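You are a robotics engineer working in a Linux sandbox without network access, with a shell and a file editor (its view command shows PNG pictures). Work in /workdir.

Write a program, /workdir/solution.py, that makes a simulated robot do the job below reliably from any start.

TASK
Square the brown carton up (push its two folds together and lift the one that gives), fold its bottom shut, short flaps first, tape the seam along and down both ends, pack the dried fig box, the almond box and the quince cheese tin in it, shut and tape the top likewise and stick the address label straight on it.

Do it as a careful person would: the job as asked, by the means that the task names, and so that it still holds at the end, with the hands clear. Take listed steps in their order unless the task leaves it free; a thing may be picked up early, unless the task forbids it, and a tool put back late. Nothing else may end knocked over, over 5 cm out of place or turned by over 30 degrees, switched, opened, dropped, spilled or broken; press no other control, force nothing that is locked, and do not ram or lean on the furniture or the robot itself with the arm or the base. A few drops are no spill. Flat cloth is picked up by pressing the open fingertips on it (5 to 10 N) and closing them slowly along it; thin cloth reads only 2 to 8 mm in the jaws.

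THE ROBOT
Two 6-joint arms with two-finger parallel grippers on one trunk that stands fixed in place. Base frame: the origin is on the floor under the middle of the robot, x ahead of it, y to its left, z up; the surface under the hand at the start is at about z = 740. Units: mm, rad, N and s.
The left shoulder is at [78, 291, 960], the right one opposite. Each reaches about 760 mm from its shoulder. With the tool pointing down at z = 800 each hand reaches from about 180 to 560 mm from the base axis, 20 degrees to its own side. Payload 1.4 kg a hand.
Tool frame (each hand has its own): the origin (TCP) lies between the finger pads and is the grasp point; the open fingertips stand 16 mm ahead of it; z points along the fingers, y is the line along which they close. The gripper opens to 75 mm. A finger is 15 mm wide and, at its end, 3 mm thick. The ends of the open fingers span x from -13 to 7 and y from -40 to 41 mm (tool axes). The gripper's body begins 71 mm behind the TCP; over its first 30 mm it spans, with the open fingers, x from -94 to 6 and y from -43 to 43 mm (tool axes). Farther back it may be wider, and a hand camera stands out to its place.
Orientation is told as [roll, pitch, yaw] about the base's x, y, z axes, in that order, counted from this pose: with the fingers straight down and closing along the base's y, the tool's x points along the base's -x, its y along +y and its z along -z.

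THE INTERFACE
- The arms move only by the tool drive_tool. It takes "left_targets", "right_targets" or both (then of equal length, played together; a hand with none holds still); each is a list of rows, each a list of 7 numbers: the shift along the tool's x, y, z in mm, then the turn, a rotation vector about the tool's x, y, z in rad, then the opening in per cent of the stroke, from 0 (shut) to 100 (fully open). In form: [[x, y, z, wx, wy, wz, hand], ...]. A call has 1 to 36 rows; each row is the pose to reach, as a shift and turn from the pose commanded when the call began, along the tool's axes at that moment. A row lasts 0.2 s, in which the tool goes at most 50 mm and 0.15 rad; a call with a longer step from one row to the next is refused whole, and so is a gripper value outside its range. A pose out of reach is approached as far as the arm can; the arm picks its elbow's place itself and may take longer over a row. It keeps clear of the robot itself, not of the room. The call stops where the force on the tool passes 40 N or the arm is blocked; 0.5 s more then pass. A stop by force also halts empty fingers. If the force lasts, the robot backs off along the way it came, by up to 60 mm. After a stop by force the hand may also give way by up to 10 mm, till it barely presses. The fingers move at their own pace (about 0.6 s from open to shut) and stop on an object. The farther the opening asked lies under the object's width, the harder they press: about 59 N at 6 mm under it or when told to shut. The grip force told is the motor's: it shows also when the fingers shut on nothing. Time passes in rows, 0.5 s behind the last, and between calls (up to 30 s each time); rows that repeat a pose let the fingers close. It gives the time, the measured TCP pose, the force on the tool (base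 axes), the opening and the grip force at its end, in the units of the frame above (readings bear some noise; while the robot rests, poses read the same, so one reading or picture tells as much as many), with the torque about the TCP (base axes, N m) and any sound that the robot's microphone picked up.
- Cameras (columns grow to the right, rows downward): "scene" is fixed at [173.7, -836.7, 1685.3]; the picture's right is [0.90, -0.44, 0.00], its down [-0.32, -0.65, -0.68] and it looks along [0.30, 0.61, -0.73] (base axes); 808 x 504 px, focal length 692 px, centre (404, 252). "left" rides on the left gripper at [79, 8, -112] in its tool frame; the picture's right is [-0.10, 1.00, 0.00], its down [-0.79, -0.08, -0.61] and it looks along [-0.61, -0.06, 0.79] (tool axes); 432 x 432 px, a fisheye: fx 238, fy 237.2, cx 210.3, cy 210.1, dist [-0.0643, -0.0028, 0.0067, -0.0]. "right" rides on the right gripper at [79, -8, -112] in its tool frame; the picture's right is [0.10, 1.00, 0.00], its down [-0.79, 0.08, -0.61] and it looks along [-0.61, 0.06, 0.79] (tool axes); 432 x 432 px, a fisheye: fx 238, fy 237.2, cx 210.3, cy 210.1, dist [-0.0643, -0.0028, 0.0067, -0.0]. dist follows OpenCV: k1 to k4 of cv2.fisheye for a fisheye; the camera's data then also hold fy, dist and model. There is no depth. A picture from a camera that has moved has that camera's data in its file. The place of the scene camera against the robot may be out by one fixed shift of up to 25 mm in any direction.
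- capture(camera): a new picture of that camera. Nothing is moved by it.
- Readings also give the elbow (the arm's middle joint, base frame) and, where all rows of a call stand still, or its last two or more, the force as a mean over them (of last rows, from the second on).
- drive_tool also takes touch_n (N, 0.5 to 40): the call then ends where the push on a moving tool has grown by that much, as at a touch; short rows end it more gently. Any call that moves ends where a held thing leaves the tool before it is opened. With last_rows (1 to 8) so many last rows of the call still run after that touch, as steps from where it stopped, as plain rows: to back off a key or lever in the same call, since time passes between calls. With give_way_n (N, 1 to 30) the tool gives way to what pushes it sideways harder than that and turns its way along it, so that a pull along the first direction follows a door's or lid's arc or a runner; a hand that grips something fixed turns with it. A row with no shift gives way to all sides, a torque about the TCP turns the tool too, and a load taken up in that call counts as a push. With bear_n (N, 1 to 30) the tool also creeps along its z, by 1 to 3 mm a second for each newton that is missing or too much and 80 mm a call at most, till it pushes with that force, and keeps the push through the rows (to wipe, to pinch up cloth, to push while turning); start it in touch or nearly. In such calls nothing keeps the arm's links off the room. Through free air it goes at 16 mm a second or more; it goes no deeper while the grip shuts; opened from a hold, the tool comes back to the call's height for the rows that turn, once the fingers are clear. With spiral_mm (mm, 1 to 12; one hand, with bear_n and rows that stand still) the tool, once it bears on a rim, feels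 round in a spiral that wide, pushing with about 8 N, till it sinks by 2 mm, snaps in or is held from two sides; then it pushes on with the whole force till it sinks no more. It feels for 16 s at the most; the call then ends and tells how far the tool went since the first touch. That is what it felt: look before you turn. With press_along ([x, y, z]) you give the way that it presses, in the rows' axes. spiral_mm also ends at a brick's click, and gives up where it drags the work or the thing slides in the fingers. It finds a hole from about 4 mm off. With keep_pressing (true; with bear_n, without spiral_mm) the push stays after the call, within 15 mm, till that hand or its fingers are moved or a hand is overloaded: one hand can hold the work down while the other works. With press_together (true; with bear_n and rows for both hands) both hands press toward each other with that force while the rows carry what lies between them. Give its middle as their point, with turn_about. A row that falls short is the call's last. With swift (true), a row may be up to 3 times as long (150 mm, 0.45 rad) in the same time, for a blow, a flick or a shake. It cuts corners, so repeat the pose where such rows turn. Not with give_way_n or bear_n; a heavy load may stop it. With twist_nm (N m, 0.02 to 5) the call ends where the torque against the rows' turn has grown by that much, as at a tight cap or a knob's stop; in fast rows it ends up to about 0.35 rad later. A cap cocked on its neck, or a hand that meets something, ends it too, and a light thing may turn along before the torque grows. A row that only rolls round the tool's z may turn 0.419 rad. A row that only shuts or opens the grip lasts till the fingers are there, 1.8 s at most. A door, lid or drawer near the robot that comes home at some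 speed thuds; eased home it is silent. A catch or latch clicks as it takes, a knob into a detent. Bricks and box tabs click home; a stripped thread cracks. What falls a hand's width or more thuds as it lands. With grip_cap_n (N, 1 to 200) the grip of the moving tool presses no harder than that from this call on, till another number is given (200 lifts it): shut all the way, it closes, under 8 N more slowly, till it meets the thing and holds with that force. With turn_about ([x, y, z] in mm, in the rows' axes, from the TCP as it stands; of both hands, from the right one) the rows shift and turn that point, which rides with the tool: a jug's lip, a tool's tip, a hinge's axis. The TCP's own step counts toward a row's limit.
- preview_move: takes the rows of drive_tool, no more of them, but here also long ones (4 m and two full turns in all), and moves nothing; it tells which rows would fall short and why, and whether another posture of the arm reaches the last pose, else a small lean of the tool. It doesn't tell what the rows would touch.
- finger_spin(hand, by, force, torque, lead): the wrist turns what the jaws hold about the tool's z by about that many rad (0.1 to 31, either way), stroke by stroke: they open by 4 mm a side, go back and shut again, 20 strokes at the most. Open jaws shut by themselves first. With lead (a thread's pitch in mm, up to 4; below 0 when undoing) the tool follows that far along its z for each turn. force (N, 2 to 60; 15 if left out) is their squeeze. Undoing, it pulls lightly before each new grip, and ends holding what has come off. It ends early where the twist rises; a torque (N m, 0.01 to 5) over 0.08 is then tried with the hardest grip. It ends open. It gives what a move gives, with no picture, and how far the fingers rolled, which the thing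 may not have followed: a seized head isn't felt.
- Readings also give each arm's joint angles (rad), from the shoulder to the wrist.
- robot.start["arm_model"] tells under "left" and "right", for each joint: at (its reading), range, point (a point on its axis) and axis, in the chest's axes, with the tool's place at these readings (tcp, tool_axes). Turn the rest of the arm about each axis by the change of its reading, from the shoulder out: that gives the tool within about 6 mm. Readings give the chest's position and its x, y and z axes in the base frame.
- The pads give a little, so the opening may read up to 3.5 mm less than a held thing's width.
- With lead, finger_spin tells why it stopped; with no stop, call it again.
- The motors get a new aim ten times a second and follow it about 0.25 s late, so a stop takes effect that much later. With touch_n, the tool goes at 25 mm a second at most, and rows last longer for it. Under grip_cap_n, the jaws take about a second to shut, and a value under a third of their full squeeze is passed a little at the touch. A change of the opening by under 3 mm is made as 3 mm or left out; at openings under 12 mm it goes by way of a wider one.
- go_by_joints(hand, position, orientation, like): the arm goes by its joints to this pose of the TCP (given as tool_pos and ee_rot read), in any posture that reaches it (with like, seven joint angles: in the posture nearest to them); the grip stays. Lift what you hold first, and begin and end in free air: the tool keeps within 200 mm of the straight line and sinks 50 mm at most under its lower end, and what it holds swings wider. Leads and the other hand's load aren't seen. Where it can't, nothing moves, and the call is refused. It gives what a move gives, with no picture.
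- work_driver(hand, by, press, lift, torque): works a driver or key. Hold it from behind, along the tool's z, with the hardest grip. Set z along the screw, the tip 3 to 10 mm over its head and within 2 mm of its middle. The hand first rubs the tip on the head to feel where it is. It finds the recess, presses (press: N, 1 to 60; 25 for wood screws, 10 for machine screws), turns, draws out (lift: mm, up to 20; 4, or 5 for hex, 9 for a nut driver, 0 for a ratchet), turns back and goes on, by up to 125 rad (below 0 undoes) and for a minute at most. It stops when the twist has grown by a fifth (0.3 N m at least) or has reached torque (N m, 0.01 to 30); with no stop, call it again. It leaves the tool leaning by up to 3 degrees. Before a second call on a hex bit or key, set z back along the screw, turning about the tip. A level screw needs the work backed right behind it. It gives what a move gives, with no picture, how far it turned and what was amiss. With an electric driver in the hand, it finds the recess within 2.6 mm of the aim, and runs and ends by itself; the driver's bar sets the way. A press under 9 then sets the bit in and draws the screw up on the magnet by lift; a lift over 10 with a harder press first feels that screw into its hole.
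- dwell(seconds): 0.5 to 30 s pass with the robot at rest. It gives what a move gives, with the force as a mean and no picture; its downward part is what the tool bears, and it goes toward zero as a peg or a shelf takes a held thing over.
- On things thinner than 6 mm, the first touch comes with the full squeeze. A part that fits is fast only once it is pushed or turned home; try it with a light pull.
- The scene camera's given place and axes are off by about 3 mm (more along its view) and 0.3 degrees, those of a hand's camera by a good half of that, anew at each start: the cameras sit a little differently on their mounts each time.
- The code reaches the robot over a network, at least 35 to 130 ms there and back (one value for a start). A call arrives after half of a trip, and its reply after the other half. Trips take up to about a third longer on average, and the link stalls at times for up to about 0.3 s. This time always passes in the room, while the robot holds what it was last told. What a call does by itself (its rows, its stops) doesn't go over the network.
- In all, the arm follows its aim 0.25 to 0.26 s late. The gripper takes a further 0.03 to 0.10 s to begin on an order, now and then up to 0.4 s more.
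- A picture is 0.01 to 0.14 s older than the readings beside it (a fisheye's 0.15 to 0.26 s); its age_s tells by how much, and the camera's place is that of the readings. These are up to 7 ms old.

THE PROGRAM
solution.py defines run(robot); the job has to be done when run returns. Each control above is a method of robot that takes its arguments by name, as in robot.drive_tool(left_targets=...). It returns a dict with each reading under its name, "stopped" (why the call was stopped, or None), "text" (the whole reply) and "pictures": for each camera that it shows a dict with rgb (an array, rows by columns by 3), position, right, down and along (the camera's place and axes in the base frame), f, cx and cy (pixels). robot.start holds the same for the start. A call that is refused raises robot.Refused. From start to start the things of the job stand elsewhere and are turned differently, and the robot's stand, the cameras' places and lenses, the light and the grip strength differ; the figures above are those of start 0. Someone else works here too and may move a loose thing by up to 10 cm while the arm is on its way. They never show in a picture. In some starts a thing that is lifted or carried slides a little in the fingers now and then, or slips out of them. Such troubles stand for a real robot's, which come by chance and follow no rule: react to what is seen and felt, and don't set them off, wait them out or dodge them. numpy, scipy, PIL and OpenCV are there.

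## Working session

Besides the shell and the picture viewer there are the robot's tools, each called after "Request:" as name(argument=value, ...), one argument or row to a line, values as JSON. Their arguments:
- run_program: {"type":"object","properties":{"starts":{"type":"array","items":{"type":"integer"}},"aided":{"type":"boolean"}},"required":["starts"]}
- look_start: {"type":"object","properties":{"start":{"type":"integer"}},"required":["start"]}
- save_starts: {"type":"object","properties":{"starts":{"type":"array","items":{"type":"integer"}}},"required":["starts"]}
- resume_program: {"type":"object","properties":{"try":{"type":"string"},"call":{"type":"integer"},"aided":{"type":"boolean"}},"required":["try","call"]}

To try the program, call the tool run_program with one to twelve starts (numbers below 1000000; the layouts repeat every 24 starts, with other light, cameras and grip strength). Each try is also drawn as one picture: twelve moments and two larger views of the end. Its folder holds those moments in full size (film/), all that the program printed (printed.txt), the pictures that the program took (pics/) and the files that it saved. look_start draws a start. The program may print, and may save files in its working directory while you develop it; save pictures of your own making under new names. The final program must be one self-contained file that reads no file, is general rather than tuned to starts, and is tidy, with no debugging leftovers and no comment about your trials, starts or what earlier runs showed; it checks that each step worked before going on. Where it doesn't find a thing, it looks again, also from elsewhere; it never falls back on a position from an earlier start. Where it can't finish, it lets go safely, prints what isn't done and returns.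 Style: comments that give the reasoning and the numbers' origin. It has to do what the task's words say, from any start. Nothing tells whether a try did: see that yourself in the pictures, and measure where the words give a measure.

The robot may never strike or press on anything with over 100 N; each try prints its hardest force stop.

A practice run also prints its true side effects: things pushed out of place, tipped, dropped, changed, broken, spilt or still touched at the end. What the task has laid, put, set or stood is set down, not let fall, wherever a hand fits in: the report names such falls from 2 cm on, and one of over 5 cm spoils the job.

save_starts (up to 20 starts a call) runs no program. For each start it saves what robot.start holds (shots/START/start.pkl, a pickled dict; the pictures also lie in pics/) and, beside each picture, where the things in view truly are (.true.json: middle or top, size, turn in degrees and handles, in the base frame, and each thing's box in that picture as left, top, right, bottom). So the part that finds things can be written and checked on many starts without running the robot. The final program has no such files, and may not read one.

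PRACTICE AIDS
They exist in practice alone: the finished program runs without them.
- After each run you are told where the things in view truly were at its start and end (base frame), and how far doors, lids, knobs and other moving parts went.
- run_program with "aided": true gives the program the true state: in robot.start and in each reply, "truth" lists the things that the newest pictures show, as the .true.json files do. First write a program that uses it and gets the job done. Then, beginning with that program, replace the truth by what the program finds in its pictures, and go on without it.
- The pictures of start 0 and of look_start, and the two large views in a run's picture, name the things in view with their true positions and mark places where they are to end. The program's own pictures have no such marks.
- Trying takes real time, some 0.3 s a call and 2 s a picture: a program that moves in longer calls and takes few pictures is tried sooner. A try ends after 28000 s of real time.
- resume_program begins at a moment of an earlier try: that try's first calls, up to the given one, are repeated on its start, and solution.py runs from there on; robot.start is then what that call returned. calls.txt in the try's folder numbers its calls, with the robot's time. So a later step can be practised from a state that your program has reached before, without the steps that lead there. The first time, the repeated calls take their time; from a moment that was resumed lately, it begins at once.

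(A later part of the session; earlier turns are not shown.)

```bash
cd /workdir && cat dev/x0.py | cut -c1-260
```

```text
DRY=False
FIXED=[Box((353,113,758),Rz(-84*DEG),(100,52,36)),Box((417,288,757),Rz(-80*DEG),(85,50,34)),Box((385,-385,762),np.eye(3),(52,52,44)),Box((621,200,777),np.eye(3),(120,120,76)),Box((514,-466,769),Rz(10*DEG),(310,130,58)),Box((950,-50,870),np.eye(3),(260,440,265)
class W: c=None; fixed=FIXED
def room(): return W.fixed+(W.c.boxes() if W.c else [])
def see(g,cam,tag,expect=None):
    T=peek(g,cam,tag); c=true_carton(T,W.c) if T else None
    W.c=c or expect or W.c; return W.c
def square(g):
    c=W.c; A=c.R
    RL=A@axes(vec(np.sin(40*DEG),0,-np.cos(40*DEG)),Y); pin=vec(-3,2.5*np.sign((A.T@RL)[0,1]),16)
    lip=lambda x,z: c.place(-RIM+x,-15,-75+z)
    low=vec(-3,-14.5,16); g.arm['left'].spot=pin; g.arm['right'].spot=low
    def fold(t,r=141,x=-110,out=3.5):
        f=np.clip((t/DEG-60)/60,0,1); R=A@Rz(20*DEG*f)@Rx(35*DEG)@Rz(-25*DEG*f)@DOWN
        return tip_at(c.place(x,-105-r*np.cos(t),-75-out+r*np.sin(t)),R,low)
    g.travel('left',tip_at(lip(0,45),RL,pin,gap=0)); w=fold(0,160); g.travel('right',to(w[0]+70*Z,w[1],25))
    g.go(left=[tip_at(lip(2,8),RL,pin)],right=[to(w[0]+5*Z)],speed=9)
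    g.move('left',tip_at(lip(3.5,-.5),RL,pin),speed=2,hold=2); g.move('left',to(push=A@vec(2,0,-14)),hold=1); show(g,'left','pin')
    g.move('right',fold(0,158,out=5.5),fold(0,141,out=5.5),speed=3,hold=1)
    g.move('right',*[fold(t*DEG) for t in range(5,40,5)],speed=4); see(g,'right','35')
    g.move('right',*[fold(t*DEG,141 if t<100 else 136) for t in range(40,138,5)],speed=8,hold=2); show(g,'right'); see(g,'right','145')
    g.move('right',*[fold(t*DEG,136) for t in range(130,80,-5)],speed=10)
    g.shift('right',A@vec(0,-15,50),speed=12); see(g,'right','free',c.copy(skew=np.pi/2))
    g.move('left',to(push=np.zeros(3)),to(g.arm['left'].aim[0]+A@vec(-40,0,50)),speed=12)
    for h in HANDS: g.arm[h].spot=TIP
EDGE=vec(6,0,15)
def pinch_way(h,mid,axis,half,alpha,gamma=65*DEG,gap=None,force=None):
    out=axis*SIDE[h]; fwd=np.cross(axis,Z); d=fwd*np.sin(alpha)-Z*np.cos(alpha)
    R=axes(d*np.cos(gamma)-out*np.sin(gamma),-out)
    return tip_at(mid+out*half,R,EDGE,gap,None if force is None else -out*force)
def tumble(g,c,off,xy,yaw1=0,a0=56*DEG,turn=np.pi/2,F=11,gap=50,gamma=65*DEG):
    mid=(c.wall('front')[0]+c.wall('back')[0])/2+off; axis=c.R[:,2]*np.sign(c.R[1,2]); half=SHORT/2+BOARD
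    both=lambda *a,**k:{h:[pinch_way(h,*a,gamma=gamma,**k)] for h in HANDS}
    for h in HANDS:
        g.arm[h].spot=EDGE; g.travel(h,pinch_way(h,mid+Z*15,axis,half+30,a0,gamma,gap=gap))
    g.go(**both(mid,axis,half+12,a0),speed=12); g.go(**both(mid,axis,half,a0),speed=3); g.go(**both(mid,axis,half,a0,force=F),hold=1)
    show(g,'left','pinch'); show(g,'right')
    ways={h:[] for h in HANDS}; pts=np.vstack([b.corners() for b in c.boxes()])-mid; yaw=heading(axis)-np.pi/2
    Q=lambda t:Rz(yaw1*np.clip(2.5*t-1.5,0,1))@Ry(np.clip(t,0,1)*turn)@Rz(-yaw*min(1,5*t)); low=lambda t:-(pts@Q(t).T)[:,2].min()
    for t in np.linspace(0,1,13):
        m=mid+(vec(*xy,0)-mid)*min(1,2.5*t); m[2]=TABLE+max(low(t),low(t+.04))+18
        for h in HANDS: ways[h].append(pinch_way(h,m,Q(t)@axis,half,a0-t*turn,gamma,force=F))
    g.go(**{h:w[:7] for h,w in ways.items()},speed=10,turn=.07,hold=1); show(g,'left','up'); show(g,'right'); peek(g,'scene','half')
    g.go(**{h:w[7:] for h,w in ways.items()},speed=10,turn=.07,hold=1); show(g,'left','up'); show(g,'right'); peek(g,'scene','turned')
    m[2]=TABLE+low(1); a=a0-turn; ax=Q(1)@axis
    g.go(**both(m-2*Z,ax,half,a,force=F),speed=4,hold=1); show(g,'left','down'); show(g,'right'); peek(g,'scene','down')
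    g.go(**both(m,ax,half,a,force=0)); g.go(**both(m,ax,half+25,a),speed=6)
    for h in HANDS: g.arm[h].spot=TIP
    W.c=c.copy(p=m+Q(1)@(c.p-mid),R=Q(1)@c.R); return see(g,'scene','lying')
def stand_pose(xy,psi,end='bottom'):
    "that end up, left wall toward heading psi"
    x=Z*END[end]; y=level(psi); return Carton(vec(*xy,TABLE+(RIM if end=='bottom' else LID)),np.column_stack([x,y,np.cross(x,y)]))
def flap_grip(c,end,w,ang,r=55,beta=0,cam=-1,along=0,gap=None):
    crease,up,out=c.hinge(end,w); d=up*np.cos(ang)-out*np.sin(ang); y=c.wall(w)[1]
    if w in('front','back'): y=c.R[:,1]
    return to(crease+d*r+y*along,axes(-d*np.cos(beta)+y*np.sin(beta),y*cam),gap)
def lowest(c): return min(b.corners()[:,2].min() for b in c.boxes())
def stand_up(g,c,end,goal,h='right',b=52*DEG,sag=-3*DEG,peeks=True,tilt=25*DEG,along=0):
    g.arm[h].spot=np.zeros(3)
    w=flap_grip(c,end,'back',-tilt,along=along,beta=b,gap=50); w0=flap_grip(c,end,'back',-3*DEG,along=along,beta=b); w[0]=w0[0]+8*Z
    g.travel(h,to(w0[0]-c.R[:,0]*48*-END[end],w[1],50)); g.move(h,to(w0[0]),speed=10); g.move(h,to(w[0],gap=0),hold=4); show(g,h,'grip')
    e=flap_grip(goal,end,'back',sag,along=along,beta=b); spin=rotvec(w[1].T@e[1]); ways=[to(w[0]+Z*50)]
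    pts=(np.vstack([x.corners() for x in c.boxes()])-w0[0])@w0[1]
    for t in np.linspace(0,1,9)[1:]:
        R=w[1]@rot(spin*t); p=w[0]+(e[0]-w[0])*t; p[2]=TABLE+28-(pts@R[2]).min(); ways.append(to(p,R))
    for k in range(0,9,3):
        g.move(h,*ways[k:k+3],speed=12,turn=.08,hold=2)
        if peeks: show(g,h,'way'); peek(g,'left' if k<6 else 'right','way')
    g.move(h,to(e[0]),speed=5,hold=1); show(g,h,'down')
    g.move(h,flap_grip(goal,end,'back',0,along=along,beta=b),speed=5,turn=.06,hold=1); show(g,h,'down'); see(g,'right','upright',goal)
ROLLER=vec(107,-61,0)
GUN_BALLS=np.array([(r*np.cos(a),r*np.sin(a),0,30) for r,n in((28,7),) for a in np.arange(n)*2*np.pi/n]+[(u,-25,0,17) for u in(-70,-100,-125,-150,-175)]+[(u,-50,w,15) for u in(55,80,105) for w in(-14,14)])
def gun_truth(T):
    t=T['red tape gun']; R=Rz(t['yaw']*DEG); return vec(*t['centre'])+R@vec(36.5,8,0),R
def gun_grip(lam,cam,u,w=-6): return vec(u,-25,w),axes(vec(np.sin(lam),0,-np.cos(lam)),cam*vec(-np.cos(lam),0,-np.sin(lam)))
def gun_way(pose,grip,up=0,gap=None): return to(pose[0]+pose[1]@grip[0]+Z*up,pose[1]@grip[1],gap)
def gun_hold(g,grip):
    a=g.arm['right']; f=lambda p:(p-grip[0])@grip[1]
    a.held=np.c_[f(GUN_BALLS[:,:3]),GUN_BALLS[:,3]]; a.load=(5,f(vec(0,-15,0))); a.spot=f(ROLLER); a.width=22
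def drop(g,h):
    a=g.arm[h]; a.held=a.load=a.width=None; a.spot=TIP
def gun_box(pose): return Box(pose[0]+pose[1]@vec(-36.5,-8,0),pose[1],(310,130,58))
def gun_take(g,pose,grip):
    h='right'; g.travel(h,gun_way(pose,grip,70,50)); g.move(h,gun_way(pose,grip),speed=12,hold=1); show(g,h,'at gun'); g.move(h,to(gap=0),hold=4); gun_hold(g,grip); W.fixed[4]=Box((0,0,0),np.eye(3),(1,1,1))
    g.move(h,gun_way(pose,grip,45),speed=10,hold=1); show(g,h,'lifted')
def gun_put(g,pose,grip):
    h='right'; g.travel(h,gun_way(pose,grip,45)); g.move(h,gun_way(pose,grip,2),speed=7); drop(g,h); g.move(h,to(),hold=1); g.move(h,to(gap=50),hold=2); W.fixed[4]=gun_box(pose); g.move(h,gun_way(pose,grip,70),speed=20)
def gunR(T,th):
    u=-np.cos(th)*Z+np.sin(th)*T; v=-np.sin(th)*Z-np.cos(th)*T; return np.column_stack([u,v,np.cross(u,v)])
def roller_at(point,T,th,grip,push=None):
    G=gunR(T,th); return to(point+G@(grip[0]-ROLLER),G@grip[1],None,push)
def move_box(g,i,xy,yaw,h='left'):
    b=W.fixed[i]; a=heading(b.R[:,0]); sw=heading(b.centre-mount(h)); a=sw+wrap(a-sw,np.pi); R=Rz(a)@DOWN; p=vec(*b.centre[:2],762)
    g.travel(h,to(p+Z*70,R,75)); g.move(h,to(p),speed=15,hold=1); g.grip(h,0,25); g.arm[h].width=52; show(g,h,'box'); g.move(h,to(p+Z*70))
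    q=vec(*xy,762); g.move(h,to(q+Z*70,Rz(yaw)@DOWN),to(q+Z*15)); g.move(h,to(q),speed=5,hold=1); g.grip(h,75); g.arm[h].width=None; g.move(h,to(q+Z*70))
    W.fixed[i]=Box(vec(*xy,b.centre[2]),Rz(yaw),b.half*2)
def keep(g,name): mark(g,name,dict(c=W.c.__dict__,fixed=[b.__dict__ for b in W.fixed],more=getattr(W,'more',None)))
def restore(robot,st):
    g=dev_rig(robot,st,room); e=st['extra']; W.c=Carton(0,0); W.c.__dict__.update(e['c']); W.more=e['more']
    for b,d in zip(W.fixed,e['fixed']): b.__dict__.update(d)
    return g
ENDS=np.array([(6,0,16),(-10,0,16)])
def press_way(c,end,w,a,lean,cam,r=58,lift=0,gap=None,side=0,yaw=0):
    "fingertips on the flap's outer face; tool leans outward; cam=+1 camera outward"
    crease,up,out=c.hinge(end,w); R=Rz(yaw)@axes(-up*np.cos(lean)-out*np.sin(lean),cam*(out*np.cos(lean)-up*np.sin(lean)))
    n=out*np.cos(a)+up*np.sin(a); P=c.on_flap(end,w,a,r,lift)+c.wall(w)[1]*side
    p=P-R@TIP; return to(p-n*((p+ENDS@R.T-P)@n).min(),R,gap)
def lean_for(a,cam): return np.interp(a/DEG,[0,90,135],[55,35,35] if cam>0 else [50,15,-2])*DEG
def held_pose(g,h,end,b=52*DEG,along=-40):
    "the square carton that hangs on the hand, stood on the table"
    p,R=g.at(h); y=unit(vec(-R[1,1],R[0,1],0)); y=y*np.sign(y@R[:,2]); c=stand_pose((0,0),heading(y),end)
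    c.p[:2]+=(p-flap_grip(c,end,'back',0,along=along,beta=b)[0])[:2]; return c
def bend(g,c,end,jobs,angles,look='left',gain=.9,top=14):
    "jobs: hand -> (wall, way(a)); force feedback"
    F={h:0*Z for h in jobs}; a0=angles[0]
    for a in angles[1:]:
        ways={}
        for h,(w,way) in jobs.items():
            ways[h]=[]
            for t in (.5,1):
                x=way(a0+(a-a0)*t); x[3]=rot(np.cross(c.hinge(end,w)[2],c.hinge(end,w)[1])*(a-a0)*t*DEG*(h==next(iter(jobs))))@F[h]; ways[h].append(x)
        g.go(**ways,speed=7); a0=a; s=f'{a:4.0f}'
        for h,(w,way) in jobs.items():
            f=g.feel(h); F[h]=g.arm[h].push+gain*(f-g.arm[h].push); F[h]*=min(1,top/max(norm(F[h]),1e-6))
            _,up,out=c.hinge(end,w); n=out*np.cos(a*DEG)+up*np.sin(a*DEG)
            s+=f"  {h[0]} Fn {-f@n:.1f} F {np.round(f,1)} err {np.round(g.point(h)-g.arm[h].aim[0]-g.arm[h].aim[1]@TIP)}"
        print(s)
        if look and (a in(30,35,60,90) or a==angles[-1]): peek(g,look,f'{a}')

def hold_way(c,end,w,s,ang=0,b=52*DEG,off=40,r=55,gap=None):
    "s=+-1: the hand leans toward s*(carton y) (long flaps)"
    crease,up,out=c.hinge(end,w); d=up*np.cos(ang)-out*np.sin(ang); y=c.R[:,1 if w in('front','back') else 2]*s
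    return to(crease+d*r+y*off,axes(-d*np.cos(b)-y*np.sin(b),y),gap)
def hung(g,h,c,end,w,s,off=40):
    p,R=g.at(h); y=unit(vec(-R[1,1],R[0,1],0)); y=y*np.sign(y@c.R[:,1]); n=stand_pose((0,0),heading(y),end)
    n.p[:2]+=(p-hold_way(n,end,w,s,off=off)[0])[:2]; n.flaps=dict(c.flaps); return n
def take_flap(g,h,c,end,w,s,off=40):
    x=hold_way(c,end,w,s,off=off); g.arm[h].spot=0*Z; g.travel(h,to(x[0]+45*Z,x[1],45)); g.move(h,to(x[0]),speed=10); g.move(h,to(gap=0),hold=4); show(g,h,'flap')
def leave_flap(g,h):
    g.move(h,to(gap=40),hold=2); g.shift(h,40*Z-20*g.arm[h].aim[1][:,2],speed=14); g.arm[h].spot=TIP
def fold_short(g,h,c,end,w,near,yaw,top=150,dwell=0,again=0,d=70,first=0):
    def way(a,**k):
        x=press_way(c,end,w,a*DEG,np.interp(a,[0,90,150],[60,30,20])*DEG,1,yaw=yaw,**k); x[0]=x[0]+c.hinge(end,near)[2]*(75-d); return x
    g.travel(h,way(first,lift=25,gap=0)); g.move(h,way(first,lift=2),speed=6)
    bend(g,c,end,{h:(w,way)},[a for a in (0,10,20,35,50,70,90,110,130) if first<=a<top]+[top,top],h,top=9)
    if dwell: g.wait(dwell); peek(g,h,'dwelt')
    for _ in range(again):
        P=g.arm[h].push; x=[way(a,lift=3) for a in (130,110,90,70)]; x[0][3]=0*Z; g.move(h,*x,speed=12); peek(g,h,'up'); x=[way(a) for a in (90,110,130,top)]; x[-1][3]=P; g.move(h,*x,speed=10,hold=2); peek(g,h,'again')
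    back=[way(a,lift=3) for a in np.linspace(top,top*.4,5)[1:]]+[way(top*.3,lift=20)]
    back[0][3]=0*Z; g.move(h,*back,speed=12); c.flaps[end,w]=.6*(top-10)*DEG; W.c=c; see(g,h,'free')
def swing(g,h,c,end,w,s,goal,lift=6):
    a=heading(c.R[:,1]); turn=wrap(heading(goal.R[:,1])-a); ways=[]
    for t in np.linspace(0,1,9):
        x=hold_way(stand_pose((c.p+(goal.p-c.p)*t)[:2],a+turn*t,end),end,w,s); ways.append(to(x[0]+lift*Z,x[1]))
    g.move(h,*ways,x,speed=12,turn=.09,hold=1); W.c=goal.copy(flaps=dict(c.flaps)); return hung(g,h,W.c,end,w,s)
HOME={'left':to(vec(330,260,1000),DOWN),'right':to(vec(330,-260,1000),DOWN)}
def seam_frame(c,end):
    "middle of the lid, direction toward the far end, direction to the left; which long wall is on the left"
    mid=(c.wall('front')[0]+c.wall('back')[0])/2+Z*LID; far=c.R[:,1]*np.sign(c.R[0,1]); left=np.cross(Z,far)
    wl='front' if c.hinge(end,'front')[2]@left>0 else 'back'
    return mid,far,left,{'left':wl,'right':'back' if wl=='front' else 'front'}




def edge_way(c,end,w,a,lean,along=0,lift=0,V=0,H=0,gap=None,pitch=0,cam=1):
    "fingertip end on the flap's outer top corner"
    crease,up,out=c.hinge(end,w); y=c.wall(w)[1]; far=y*np.sign(y[0])
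    R=rot(np.cross(far,Z)*pitch)@axes(-up*np.cos(lean)-out*np.sin(lean),cam*(out*np.cos(lean)-up*np.sin(lean)))
    return tip_at(c.on_flap(end,w,a*DEG,FLAP)+far*along+Z*lift-R@vec(-1,0,0)*0,R,vec(-2,0,16),gap,-Z*V-out*H)
def crease_long(g,h,c,end,w,lean=18*DEG,along=-10,pitch=0,look=True):
    a0=c.flaps[end,w]/DEG; way=lambda a,**k:edge_way(c,end,w,a,lean,along,pitch=pitch,**k)
    g.travel(h,way(a0,lift=18,gap=0)); g.move(h,way(a0,lift=1),speed=5,hold=1); show(g,h,'edge'); g.move(h,way(a0,V=8),hold=1); show(g,h,'edge')
    V=lambda a:np.interp(a,[0,35,60,90],[9,9,7.5,4.5]); H=lambda a:np.interp(a,[0,15,60,90],[0,1.2,.5,0])
    for A in ([8,15,22],[30,38,45],[53,60,68],[75,82,88,91]):
        g.move(h,*[way(a,V=V(a),H=H(a)) for a in A],speed=6,hold=1); show(g,h,f'{A[-1]}'); print('    feel',g.feel(h))
        if look: peek(g,h,f'{A[-1]}')
    g.move(h,way(80,V=2),way(65,lift=3),way(50,lift=8),way(45,lift=25),speed=10); c.flaps[end,w]=50*DEG; W.c=c; return see(g,h,'free')
def straddle(g,c,end,at=-35,pitch=33*DEG,F=14,wide=60,gap=40,h='left'):
    mid,far,left,ws=seam_frame(c,end); R=axes(-Z*np.cos(pitch)+far*np.sin(pitch),-far); spot=vec(6,0,16); g.arm[h].spot=spot
    way=lambda z,gap=None,F=0:tip_at(mid+far*at+Z*z,R,spot,gap,-Z*F)
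    g.travel(h,way(68,wide)); g.move(h,way(40),speed=8); g.move(h,way(28,F=6),way(18,F=11),speed=4,hold=1); show(g,h,'straddle'); peek(g,'right','half')
    g.move(h,way(8,gap,F=13),way(0,F=F),speed=4,hold=2); show(g,h,'straddle'); print(g.feel(h))
    for w in ws.values(): c.flaps[end,w]=90*DEG
    W.c=c; return see(g,'right','shut')

def get_gun(g):
    h='right'; pose=(vec(514,-466,769)+Rz(10*DEG)@vec(36.5,8,0),Rz(10*DEG)); g1=gun_grip(10*DEG,1,-105)
    gun_take(g,pose,g1)
    R=Rz(62*DEG); pose2=(vec(450,-510,769)-R@vec(-105,-25,0),R); gun_put(g,pose2,g1)
    T=peek(g,h,'put',True)
    if 'red tape gun' in T: pose2=gun_truth(T)
    g2=gun_grip(8*DEG,-1,-80); gun_take(g,pose2,g2); return g2
def tape_way(c,end,s,th,grip,F=0,off=0):
    "roller s mm along the wrap from the far edge's start (negative: down the far wall); each corner counts 20 mm"
    mid,far,left,ws=seam_frame(c,end); T=-far; a=LONG/2+BOARD; r=12.5+off
    if s<0: P,n=mid-T*a+Z*s,-T
    elif s<20: t=s/20*np.pi/2; P,n=mid-T*a,-T*np.cos(t)+Z*np.sin(t)
    elif s<20+2*a: P,n=mid+T*(s-20-a),Z
    elif s<40+2*a: t=(s-20-2*a)/20*np.pi/2; P,n=mid+T*a,Z*np.cos(t)+T*np.sin(t)
    else: P,n=mid+T*a-Z*(s-40-2*a),T
    return roller_at(P+n*r,T,th*DEG,grip,-n*F)
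def tapeinfo(T):
    for k,v in T.items():
        if 'tape' in k: print('     ',{a:b for a,b in v.items() if a not in('box','size','name')},k)
< truncated lines 206-207 >
...):
    h='right'; mid,far,left,ws=seam_frame(c,end); T=-far; a=LONG/2+BOARD; S=np.array([T,left,Z]); r=12.5
    fix=np.zeros(3)
    def at(): return S@(g.point(h,g.arm[h].spot)-mid)
    def go(*pts,free=(1,1,1),tag='',speed=5):
        "pts: (t,z,th,Ft,Fz); feedback on the free axes"
        nonlocal fix
        ok=g.move(h,*[roller_at(mid+S.T@(vec(t,0,z)+fix),T,th*DEG,g2,T*Ft+Z*Fz) for t,z,th,Ft,Fz in pts],speed=speed,turn=.06,hold=1)
        t,z=pts[-1][:2]; e=at()-vec(t,0,z); R=g.at(h)[1]@g.arm[h].aim[1].T
        print(f'{tag:6s} t={g.reply["time"]:.0f} at {np.round(at(),1)} err {np.round(e,1)} rot {np.round(S@rotvec(R)/DEG,1)} feel {np.round(S@g.feel(h),1)} fix {np.round(fix)}')
        fix=fix-.8*e*free; return ok
    go((-a-r,-down,0,0,0),free=(0,1,1),tag='touch',speed=4); go((-a-r,-down,0,4,0),free=(0,1,1),tag='press')
    go((-a-r,-down/2,0,4,.7),free=(0,1,1),tag='up'); go((-a-r,-4,0,4,.7),free=(0,1,1),tag='up')
    for k in range(8):
        go((-a-r+3*k,2+3*k,0,4,.7),free=(0,1,0),tag='edge')
        if at()[0]>-a-2 or (DRY and k==2): break
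    peek(g,'scene','edge',True); t=at()[0]; fix[2]=0; fix[0]=0
    go((t+5,r,0,1,-6),free=(1,1,0),tag='top')
    go((-a+40,r,0,1,-7),free=(1,1,0),tag='top'); go((-a+75,r,-5,1,-7),free=(1,1,0),tag='top'); peek(g,'scene','top')
    g.move('left',to(push=0*Z),to(g.arm['left'].aim[0]+35*Z),speed=10); peek(g,'left','let go'); g.move('left',to(g.arm['left'].aim[0]+150*left+40*Z),speed=25)
    for t,th in ((0,-15),(35,-28),(70,-42),(a-14,-52)): go((t,r,th,1,-7),free=(1,1,0),tag='top')
    peek(g,'scene','top'); W.fix=fix; return go,at
def rehold(g,c,end,at=35,F=12):
    mid,far,left,ws=seam_frame(c,end); d=unit(left-.3*far); R=axes(-Z*np.cos(25*DEG)-d*np.sin(25*DEG),d); spot=vec(6,0,16); h='left'; g.arm[h].spot=spot
    P=mid+far*at+left*10; g.travel(h,tip_at(P+Z*25,R,spot,40)); g.move(h,tip_at(P,R,spot),speed=6); g.move(h,to(push=-F*Z),hold=1); show(g,h,'rehold'); peek(g,h,'rehold')
def taper(g,c,end,g2,fix):
    h='right'; mid,far,left,ws=seam_frame(c,end); T=-far; S=np.array([T,left,Z]); fix=np.array(fix,float)
    def at(): return S@(g.point(h,g.arm[h].spot)-mid)
    def go(*pts,free=(1,1,1),tag='',speed=5):
        ok=g.move(h,*[roller_at(mid+S.T@(vec(t,0,z)+fix),T,th*DEG,g2,T*Ft+Z*Fz) for t,z,th,Ft,Fz in pts],speed=speed,turn=.06,hold=1)
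        t,z=pts[-1][:2]; e=at()-vec(t,0,z); R=g.at(h)[1]@g.arm[h].aim[1].T
        print(f'{tag:6s} t={g.reply["time"]:.0f} at {np.round(at(),1)} err {np.round(e,1)} rot {np.round(S@rotvec(R)/DEG,1)} feel {np.round(S@g.feel(h),1)} fix {np.round(fix)}')
        fix[:]=np.clip(fix-.8*e*free,-12,12); return ok
    return go,at,fix
```

```bash
cd /workdir && cat dev/calfit.py dev/errfit.py dev/e3.py | cut -c1-260; sed -n 1,60p dev/base.py | cut -c1-200; cat dev/sheet.py dev/env.py dev/L dev/ovl.py | cut -c1-220
```

```text
import sys; sys.path.insert(0,'/workdir/dev')
from base import *
from scipy.optimize import least_squares
from scipy.ndimage import map_coordinates
from PIL import Image
np.set_printoptions(suppress=True,precision=2,linewidth=200)
def moved(c,x):
    Q=rot(x[3:6]); return dict(c,position=c['position']+x[:3],right=Q@c['right'],down=Q@c['down'],along=Q@c['along'])
def outline(a=131,b=127,zl=747.5,zr=752.5,zm=752.5,zm2=751.5):
    segs=[]
    for s in (1,-1):
        segs+=[((s*a,-172,zr),(s*a,22,zm),(s,0,0)),((s*b,38,zm2),(s*b,170,zl),(s,0,0)),
               ((s*62,-177,zr),(s*126,-177,zr),(0,-1,0)),((s*62,27,zm),(s*126,27,zm),(0,1,0)),((s*62,33,zm2),(s*122,33,zm2),(0,-1,0)),((s*62,177,zl),(s*122,177,zl),(0,1,0))]
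    segs+=[((-48,-180,zr),(48,-180,zr),(0,-1,0)),((-48,180,zl),(48,180,zl),(0,1,0))]
    P=[];T=[];N=[];I=[]
    for i,(p,q,n) in enumerate(segs):
        p,q=vec(*p),vec(*q); k=int(np.linalg.norm(q-p)/6)
        for t in np.linspace(0,1,k): P.append(p+(q-p)*t); T.append(unit(q-p)); N.append(n); I.append(i)
    return np.array(P),np.array(T),np.array(N,float),np.array(I)
def fit(c,A,o,dbg=None):
    P,T,N,I=outline(); P=P@A.T+o; T=T@A.T; N=N@A.T
    im=c['rgb'].astype(np.float32); L=np.log(im.sum(2)+20)
    sat=(im[...,0]-im[...,2])/(im.sum(2)+10)
    x=np.zeros(6); slot=np.isin(I,[3,4,9,10])
    for rng in (26,16,8,4,2.5,2.5):
        cc=moved(c,x); uv=project(cc,P); t=project(cc,P+T)-uv; t/=np.linalg.norm(t,axis=1)[:,None]
        n=np.c_[-t[:,1],t[:,0]]; n*=np.sign(((project(cc,P+N)-uv)*n).sum(1))[:,None]
        s=np.arange(-rng-2,rng+2.01,.25); S=uv[:,None]+s[None,:,None]*n[:,None]
        f=lambda M:np.mean([map_coordinates(M,[S[...,1]+k*t[:,1:2],S[...,0]+k*t[:,0:1]],order=1,mode='nearest') for k in(-1,0,1)],0)
        l=f(im.sum(2)); sa=f(sat); k=8 if rng>5 else 3
        G=(l[:,:-2*k]-l[:,2*k:])/np.median(l[:,:k])*((sa[:,:-2*k]>.08)&(sa[:,2*k:]>.05))
        j=G.argmax(1); ok=(G.max(1)>.12)&(j>0)&(j<G.shape[1]-1)&(uv.min(1)>3)&(uv[:,0]<im.shape[1]-4)&(uv[:,1]<im.shape[0]-4)
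        if 'dist' in c: ok&=np.hypot(uv[:,0]-c['cx'],uv[:,1]-c['cy'])<225
        if rng>5: ok&=~slot
        tgt=uv+s[j+k][:,None]*n
        res=lambda x:((project(moved(c,x),P[ok])-tgt[ok])*n[ok]).sum(1)
        r=least_squares(lambda x:np.r_[res(x),x[:3]/15*rng/4,x[3:]/.08*rng/4],x,loss='cauchy',f_scale=rng/5,x_scale=[1,1,1,.003,.003,.003]); x=r.x
    e=res(x)
    if dbg is not None:
        v=cv2.resize(c['rgb'],None,fx=2,fy=2)
        for p,k in zip(project(moved(c,x),P),ok): cv2.circle(v,(int(p[0]*2+1),int(p[1]*2+1)),1,(0,255,0) if k else (255,0,0),-1)
        dbg.append(v)
    good=np.abs(e)<1
    return x,dict(P=P[ok][good],tgt=tgt[ok][good],n=n[ok][good],I=I[ok][good],e=e[good],N=N[ok][good])
if __name__=='__main__':
    run=sys.argv[1]
    d=pickle.load(open(f'/workdir/runs/{run}/log.pkl','rb')); out=[]; dbg=[]
    T={}
    for p in d['pics']: T.update(things(p))
    bw=T['brown carton back wall']; lw=T['brown carton left wall']; u=unit(vec(*lw['pivot'])-bw['pivot']); o=vec(*bw['pivot'])+u*180; o[2]=0
    A=Rz(np.arctan2(u[1],u[0])-np.pi/2)
    for p in d['pics']:
        if p['cam']=='scene': continue
        h=p['cam']; x,m=fit(p,A,o,dbg); t=vec(*p['r'][h+'_tool_pos']); R=from_rpy(p['r'][h+'_ee_rot'])
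        dt=rot(x[3:])@(t-p['position'])+p['position']+x[:3]-t
        print(h[0],len(m['e']),'%.2f'%m['e'].std(),'tcp',dt.round(1),'rot',(x[3:]/D).round(1),'tool',(R.T@x[3:]/D).round(1),'q',joints(p['r'],h).round(1))
        out.append(dict(p=p,x=x,m=m))
    pickle.dump(out,open(f'/workdir/runs/{run}/fit.pkl','wb'))
    Image.fromarray(np.hstack([dbg[0],dbg[30]])).save('/workdir/v/s.png')
import sys; sys.path.insert(0,'/workdir/dev')
from calfit import *
def grav(h,q):
    p,R,P,A=fk(h,q,True)
    ms=[(1.3,(P[1]+P[2])/2,1),(1.0,(P[2]+P[3])/2,2),(.45,(P[3]+P[4])/2,3),(.4,P[4],4),(.7,P[4]+R@vec(0,0,65),5),(.05,p+R@vec(70,0,-112),5)]
    return vec(*[sum(np.cross(c-P[j],-Z*m*9.81)@A[j]/1000 for m,c,k in ms if k>=j) for j in range(6)])
def pose_q(h,r):
    return ik(h,vec(*r[h+'_tool_pos']),from_rpy(r[h+'_ee_rot']))[0]
GROUPS=dict(off=(6,.03),gain=(6,.02),flex=(6,.01),back=(6,.01),dirn=(6,.01),eye=(6,np.r_[2,2,2,.004,.004,.004]),base=(6,np.r_[3,3,3,.01,.01,.01]),sin=(6,.02),cos=(6,.02),link=(3,2))
def model(h,o,v):
    q=o['q']; dq=np.zeros(6)
    for k,f in (('off',1),('gain',q-LIM.mean(1)),('flex',o['tau']),('back',np.tanh(o['tau']/.1)),('dirn',o['dir']),('sin',np.sin(q)),('cos',np.cos(q))):
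        if k in v: dq=dq+v[k]*f
    p0,Q0=fk(h,q); p,R,P,_=fk(h,q+dq,True)
    if 'link' in v: p=p+sum(unit(P[i+2]-P[i+1])*v['link'][i] for i in range(3))
    if 'eye' in v: p=p+R@v['eye'][:3]; R=R@rot(v['eye'][3:])
    if 'base' in v: B=rot(v['base'][3:]); p=B@(p-P[0])+P[0]+v['base'][:3]; R=B@R
    Q=R@Q0.T; c=o['p']
    return np.r_[Q@(c['position']-p0)+p-c['position'],rotvec(Q)]
def load(run,h):
    O=[o for o in pickle.load(open(f'/workdir/runs/{run}/fit.pkl','rb')) if o['p']['cam']==h]
    prev=None
    for o in O:
        o['q']=joints(o['p']['r'],h); o['tau']=grav(h,o['q']); o['dir']=np.sign(o['q']-prev) if prev is not None else np.zeros(6); prev=o['q']
        m=o['m']; f=lambda x:((project(moved(o['p'],x),m['P'])-m['tgt'])*m['n']).sum(1)
        J=np.array([(f(o['x']+e*s)-f(o['x']))/s for e,s in zip(np.eye(6),[.01]*3+[1e-5]*3)]).T
        o['W']=np.linalg.qr(J)[1]/np.sqrt(len(J))
    return O
def solve(h,O,names,show=True):
    sg=np.concatenate([np.ones(GROUPS[k][0])*GROUPS[k][1] for k in names]); cut=np.cumsum([GROUPS[k][0] for k in names])[:-1]
    un=lambda x:dict(zip(names,np.split(x*sg,cut)))
    r=least_squares(lambda x:np.r_[np.concatenate([o['W']@(model(h,o,un(x))-o['x']) for o in O])/.15,x],np.zeros(len(sg)))
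    v=un(r.x); E=np.array([model(h,o,v)-o['x'] for o in O])
    if show: print(h,names,'px %.2f'%(np.sqrt((r.fun[:-len(sg)]**2).sum()/len(O))*.15),'mm',E[:,:3].std(0),'deg',E[:,3:].std(0)/D)
    return v
if __name__=='__main__':
  for h in SIDE:
    O=load(sys.argv[1],h)
    for names in (['off'],['off','eye'],['off','eye','flex'],['off','eye','gain'],['off','eye','base'],['off','eye','dirn'],['off','eye','back'],['off','eye','flex','gain'],['off','eye','flex','dirn'],['off','eye','flex','back','dirn','base','gain','link']):
        v=solve(h,O,names)
    for k in v: print('   ',k,v[k]/D if k not in('eye','base','link') else np.r_[v[k][:3],v[k][3:]/D])
def exp(g):
    rng=np.random.default_rng(1)
    T={x['name']:x for x in g.robot.start['truth']} if isinstance(g.robot.start['truth'],list) else things(g.robot.start)
    bw=T['brown carton back wall']; lw=T['brown carton left wall']
    c=vec(*bw['pivot'])+unit(vec(*lw['pivot'])-bw['pivot'])*180
    park={h:(vec(250,480*SIDE[h],960),Rz(.7*SIDE[h])@R0) for h in SIDE}
    g.go(**park); g.snap('scene','clear')
    cd=unit(vec(-.3,0,.95))
    for h in SIDE:
        s=SIDE[h]; poses=[]
        while len(poses)<26:
            cam=vec(rng.uniform(200,600),s*rng.uniform(-100,400),rng.uniform(950,1200))
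            d=unit(c+rng.normal(0,40,3)*[1,1,0]-cam)
            R=Rotation.align_vectors([d],[cd])[0].as_matrix(); R=rot(d*rng.uniform(-np.pi,np.pi))@R
            p=cam-R@vec(79,8*s,-112)
            q,m=ik(h,p,R)
            P=fk(h,q,True)[2]
            if m>.12 and p[2]>900 and 200<p[0]<600 and P[4][2]>900 and np.linalg.norm(P[3]-P[1])>220: poses.append((q,p,R))
        cur=joints(g.r,h)
        while poses:
            i=int(np.argmin([np.abs(q-cur).max() for q,_,_ in poses])); q,p,R=poses.pop(i)
            n=int(np.abs(q-cur).max()/.07)+1
            g.hand(h,*[fk(h,cur+(q-cur)*k/n) for k in range(1,n+1)],v=49,w=.149); cur=q
            g.snap(h); g.show(h)
            if len(poses)%3==0: g.snap('scene',h)
        q=ik(h,*park[h])[0]; n=int(np.abs(q-cur).max()/.07)+1
        g.hand(h,*[fk(h,cur+(q-cur)*k/n) for k in range(1,n+1)],v=49,w=.149)
import numpy as np, cv2, pickle, time
from scipy.spatial.transform import Rotation
X,Y,Z=np.eye(3)
R0=np.diag([-1.,1,-1])
def vec(*a): return np.array(a,float)
def unit(v): return np.asarray(v,float)/np.linalg.norm(v)
def rot(v): return cv2.Rodrigues(np.asarray(v,float).reshape(3))[0]
def rotvec(R): return Rotation.from_matrix(R).as_rotvec()
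def Rx(a): return rot(X*a)
def Ry(a): return rot(Y*a)
def Rz(a): return rot(Z*a)
def from_rpy(e): return Rz(e[2])@Ry(e[1])@Rx(e[0])@R0
def to_rpy(R): return Rotation.from_matrix(R@R0).as_euler('xyz')
def axes(z,x=None,y=None):
    z=unit(z)
    if x is None: x=np.cross(y,z)
    x=unit(x-z*np.dot(x,z))
    return np.column_stack([x,np.cross(z,x),z])
D=np.pi/180
SIDE={'left':1,'right':-1}
LIM=np.array([[-2.58309,3.01942],[-1.53589,2.05949],[0.03491,3.05433],[-1.53589,1.53589],[0.03491,3.10669],[-2.05949,2.05949]])
UP,FORE,FOFF,W1,W2,TOFF=264.,252.4,0.2395,74.,166.,44.2
def fk(h,q,full=False):
    s=SIDE[h]
    A=Rz(-s*q[0]); b=vec(60,300*s,960)
    p1=b+A@vec(20,0,0)
    p2=p1+A@Ry(q[1])@vec(0,0,UP)
    p3=p2+A@Ry(q[1]+q[2]-FOFF)@vec(0,0,FORE)
    B=A@Ry(q[1]+q[2]+q[3])
    p4=p3+B@vec(0,0,W1)
    C=B@Rx(-s*(q[4]-np.pi/2))
    R=C@Rz(-s*q[5])
    p=p4+R@vec(TOFF,0,W2)
    if full: return p,R,[b,p1,p2,p3,p4,p4],[-s*Z,A@Y,A@Y,A@Y,-s*B@X,-s*C@Z]
    return p,R
def ik(h,p,R):
    s=SIDE[h]
    w=p-R@vec(TOFF,0,W2)-vec(60,300*s,960)
    az=np.arctan2(w[1],w[0]); A=Rz(az)
    z=A.T@R[:,2]
    t=np.arcsin(np.clip(-z[1],-1,1)); phi=np.arctan2(z[0],z[2])
    if phi<-np.pi/2+0.0: phi+=2*np.pi
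    r=np.hypot(w[0],w[1])-20-W1*np.sin(phi); hh=w[2]-W1*np.cos(phi)
    d=np.hypot(r,hh)
    c=(d*d-UP*UP-FORE*FORE)/(2*UP*FORE)
    over=max(0,d-UP-FORE)
    e=np.arccos(np.clip(c,-1,1))
    q2=np.arctan2(r,hh)-np.arctan2(FORE*np.sin(e),UP+FORE*np.cos(e))
    q3=e+FOFF
    M=(A@Ry(phi)@Rx(t)).T@R
    q=vec(-s*az,q2,q3,phi-q2-q3,np.pi/2-s*t,-s*np.arctan2(M[1,0],M[0,0]))
    m=min((q-LIM[:,0]).min(),(LIM[:,1]-q).min(),e-0.25-over/100)
    return q,m
def jac(h,q):
    p,R,P,A=fk(h,q,True)
    return np.array([np.r_[np.cross(a,p-o)/1000,a] for o,a in zip(P,A)]).T
def joints(r,h): return np.delete(np.array(r[h+'_joint angles']),2)
class Rig:
    def __init__(s,robot):
        s.robot=robot; s.r=robot.start; s.log=[]; s.pics=[]
import sys,pickle,glob,numpy as np,cv2
from PIL import Image
# usage: sheet.py [run|last] cols scale idx[:x0,y0,x1,y1]...
run=sys.argv[1]
run=sorted(glob.glob('/workdir/runs/*'))[-1] if run=='last' else glob.glob(f'/workdir/runs/{run}*')[0]
d=pickle.load(open(run+'/log.pkl','rb')); cols=int(sys.argv[2]); H=int(sys.argv[3])
sel=sys.argv[4:] or [str(i) for i in range(len(d['pics']))]
ims=[]
for a in sel:
    i,*c=a.split(':'); p=d['pics'][int(i)]; im=p['rgb']
    if c: x0,y0,x1,y1=map(int,c[0].split(',')); im=im[y0:y1,x0:x1]
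    im=cv2.resize(im,(int(im.shape[1]*H/im.shape[0]),H),interpolation=cv2.INTER_CUBIC if H>im.shape[0] else cv2.INTER_AREA)
    cv2.putText(im,f"{i} {p['tag']}",(4,16),0,.55,(255,255,0),2); ims.append(im)
rows=[np.hstack(ims[i:i+cols]) for i in range(0,len(ims),cols)]
W=max(r.shape[1] for r in rows)
Image.fromarray(np.vstack([np.pad(r,((0,0),(0,W-r.shape[1]),(0,0))) for r in rows])).save('/workdir/v/s.png')
print(run,len(d['pics']),W,H*len(rows))
import glob
for f in sorted(glob.glob('/workdir/src/[a-w]*.py'))+['/workdir/dev/dev.py']: exec(open(f).read())
np.set_printoptions(suppress=True,precision=2,linewidth=200)
#!/bin/bash
cat $(ls -d /workdir/runs/* | tail -1)/log.txt | cut -c1-${1:-220}
exec(open('/workdir/dev/env.py').read())
import sys
from PIL import Image
def project(c,P):
    M=np.array([c['right'],c['down'],c['along']]); v=(np.atleast_2d(P)-c['position'])@M.T
    if 'dist' not in c: return v[:,:2]/v[:,2:]*c['f']+[c['cx'],c['cy']],v[:,2]
    r=np.hypot(v[:,0],v[:,1]); t=np.arctan2(r,v[:,2]); k=c['dist']; t2=t*t
    td=t*(1+t2*(k[0]+t2*(k[1]+t2*(k[2]+t2*k[3]))))
    return v[:,:2]*(td/np.maximum(r,1e-9))[:,None]*[c['f'],c['fy']]+[c['cx'],c['cy']],np.linalg.norm(v,axis=1)
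ims=[]
for a in sys.argv[1:]:
    run,i=a.split(':'); p=pickle.load(open(glob.glob(f'/workdir/runs/{run}*')[0]+'/log.pkl','rb'))['pics'][int(i)]
    im=cv2.resize(cv2.convertScaleAbs(p['rgb'],alpha=1.6,beta=10),None,fx=2,fy=2)
    C,r=arm_balls('right',p['q']['right'],22); uv,d=project(p,C+CAL6['right']['base'])
    for u,dd,rr in list(zip(uv,d,r))[-13:]: cv2.circle(im,tuple((u*2).astype(int)),int(2*p['f']*rr/dd),(0,255,0),1)
    for z in (895,):
        uv,_=project(p,np.array([(135,y,z) for y in range(-500,501,20)]))
        for u in uv: cv2.circle(im,tuple((u*2).astype(int)),2,(255,0,0),-1)
    ims.append(im[:,:900])
Image.fromarray(np.hstack(ims)).save('/workdir/v/s.png')
```

```bash
cd /workdir && python3 dev/sheet.py last 2 700 17:480,0,808,330 16:300,120,432,330; ls runs/058_start6 runs/058_start6/film
```

```text
/workdir/runs/058_start6 18 1135 700
runs/058_start6:
calls.txt
film
film.png
log.pkl
log.txt
pics
printed.txt
solution.py

runs/058_start6/film:
00_438s.png
01_438s.png
02_462s.png
03_462s.png
04_478s.png
05_478s.png
06_505s.png
07_505s.png
08_531s.png
09_531s.png
10_531s.png
11_531s.png
```

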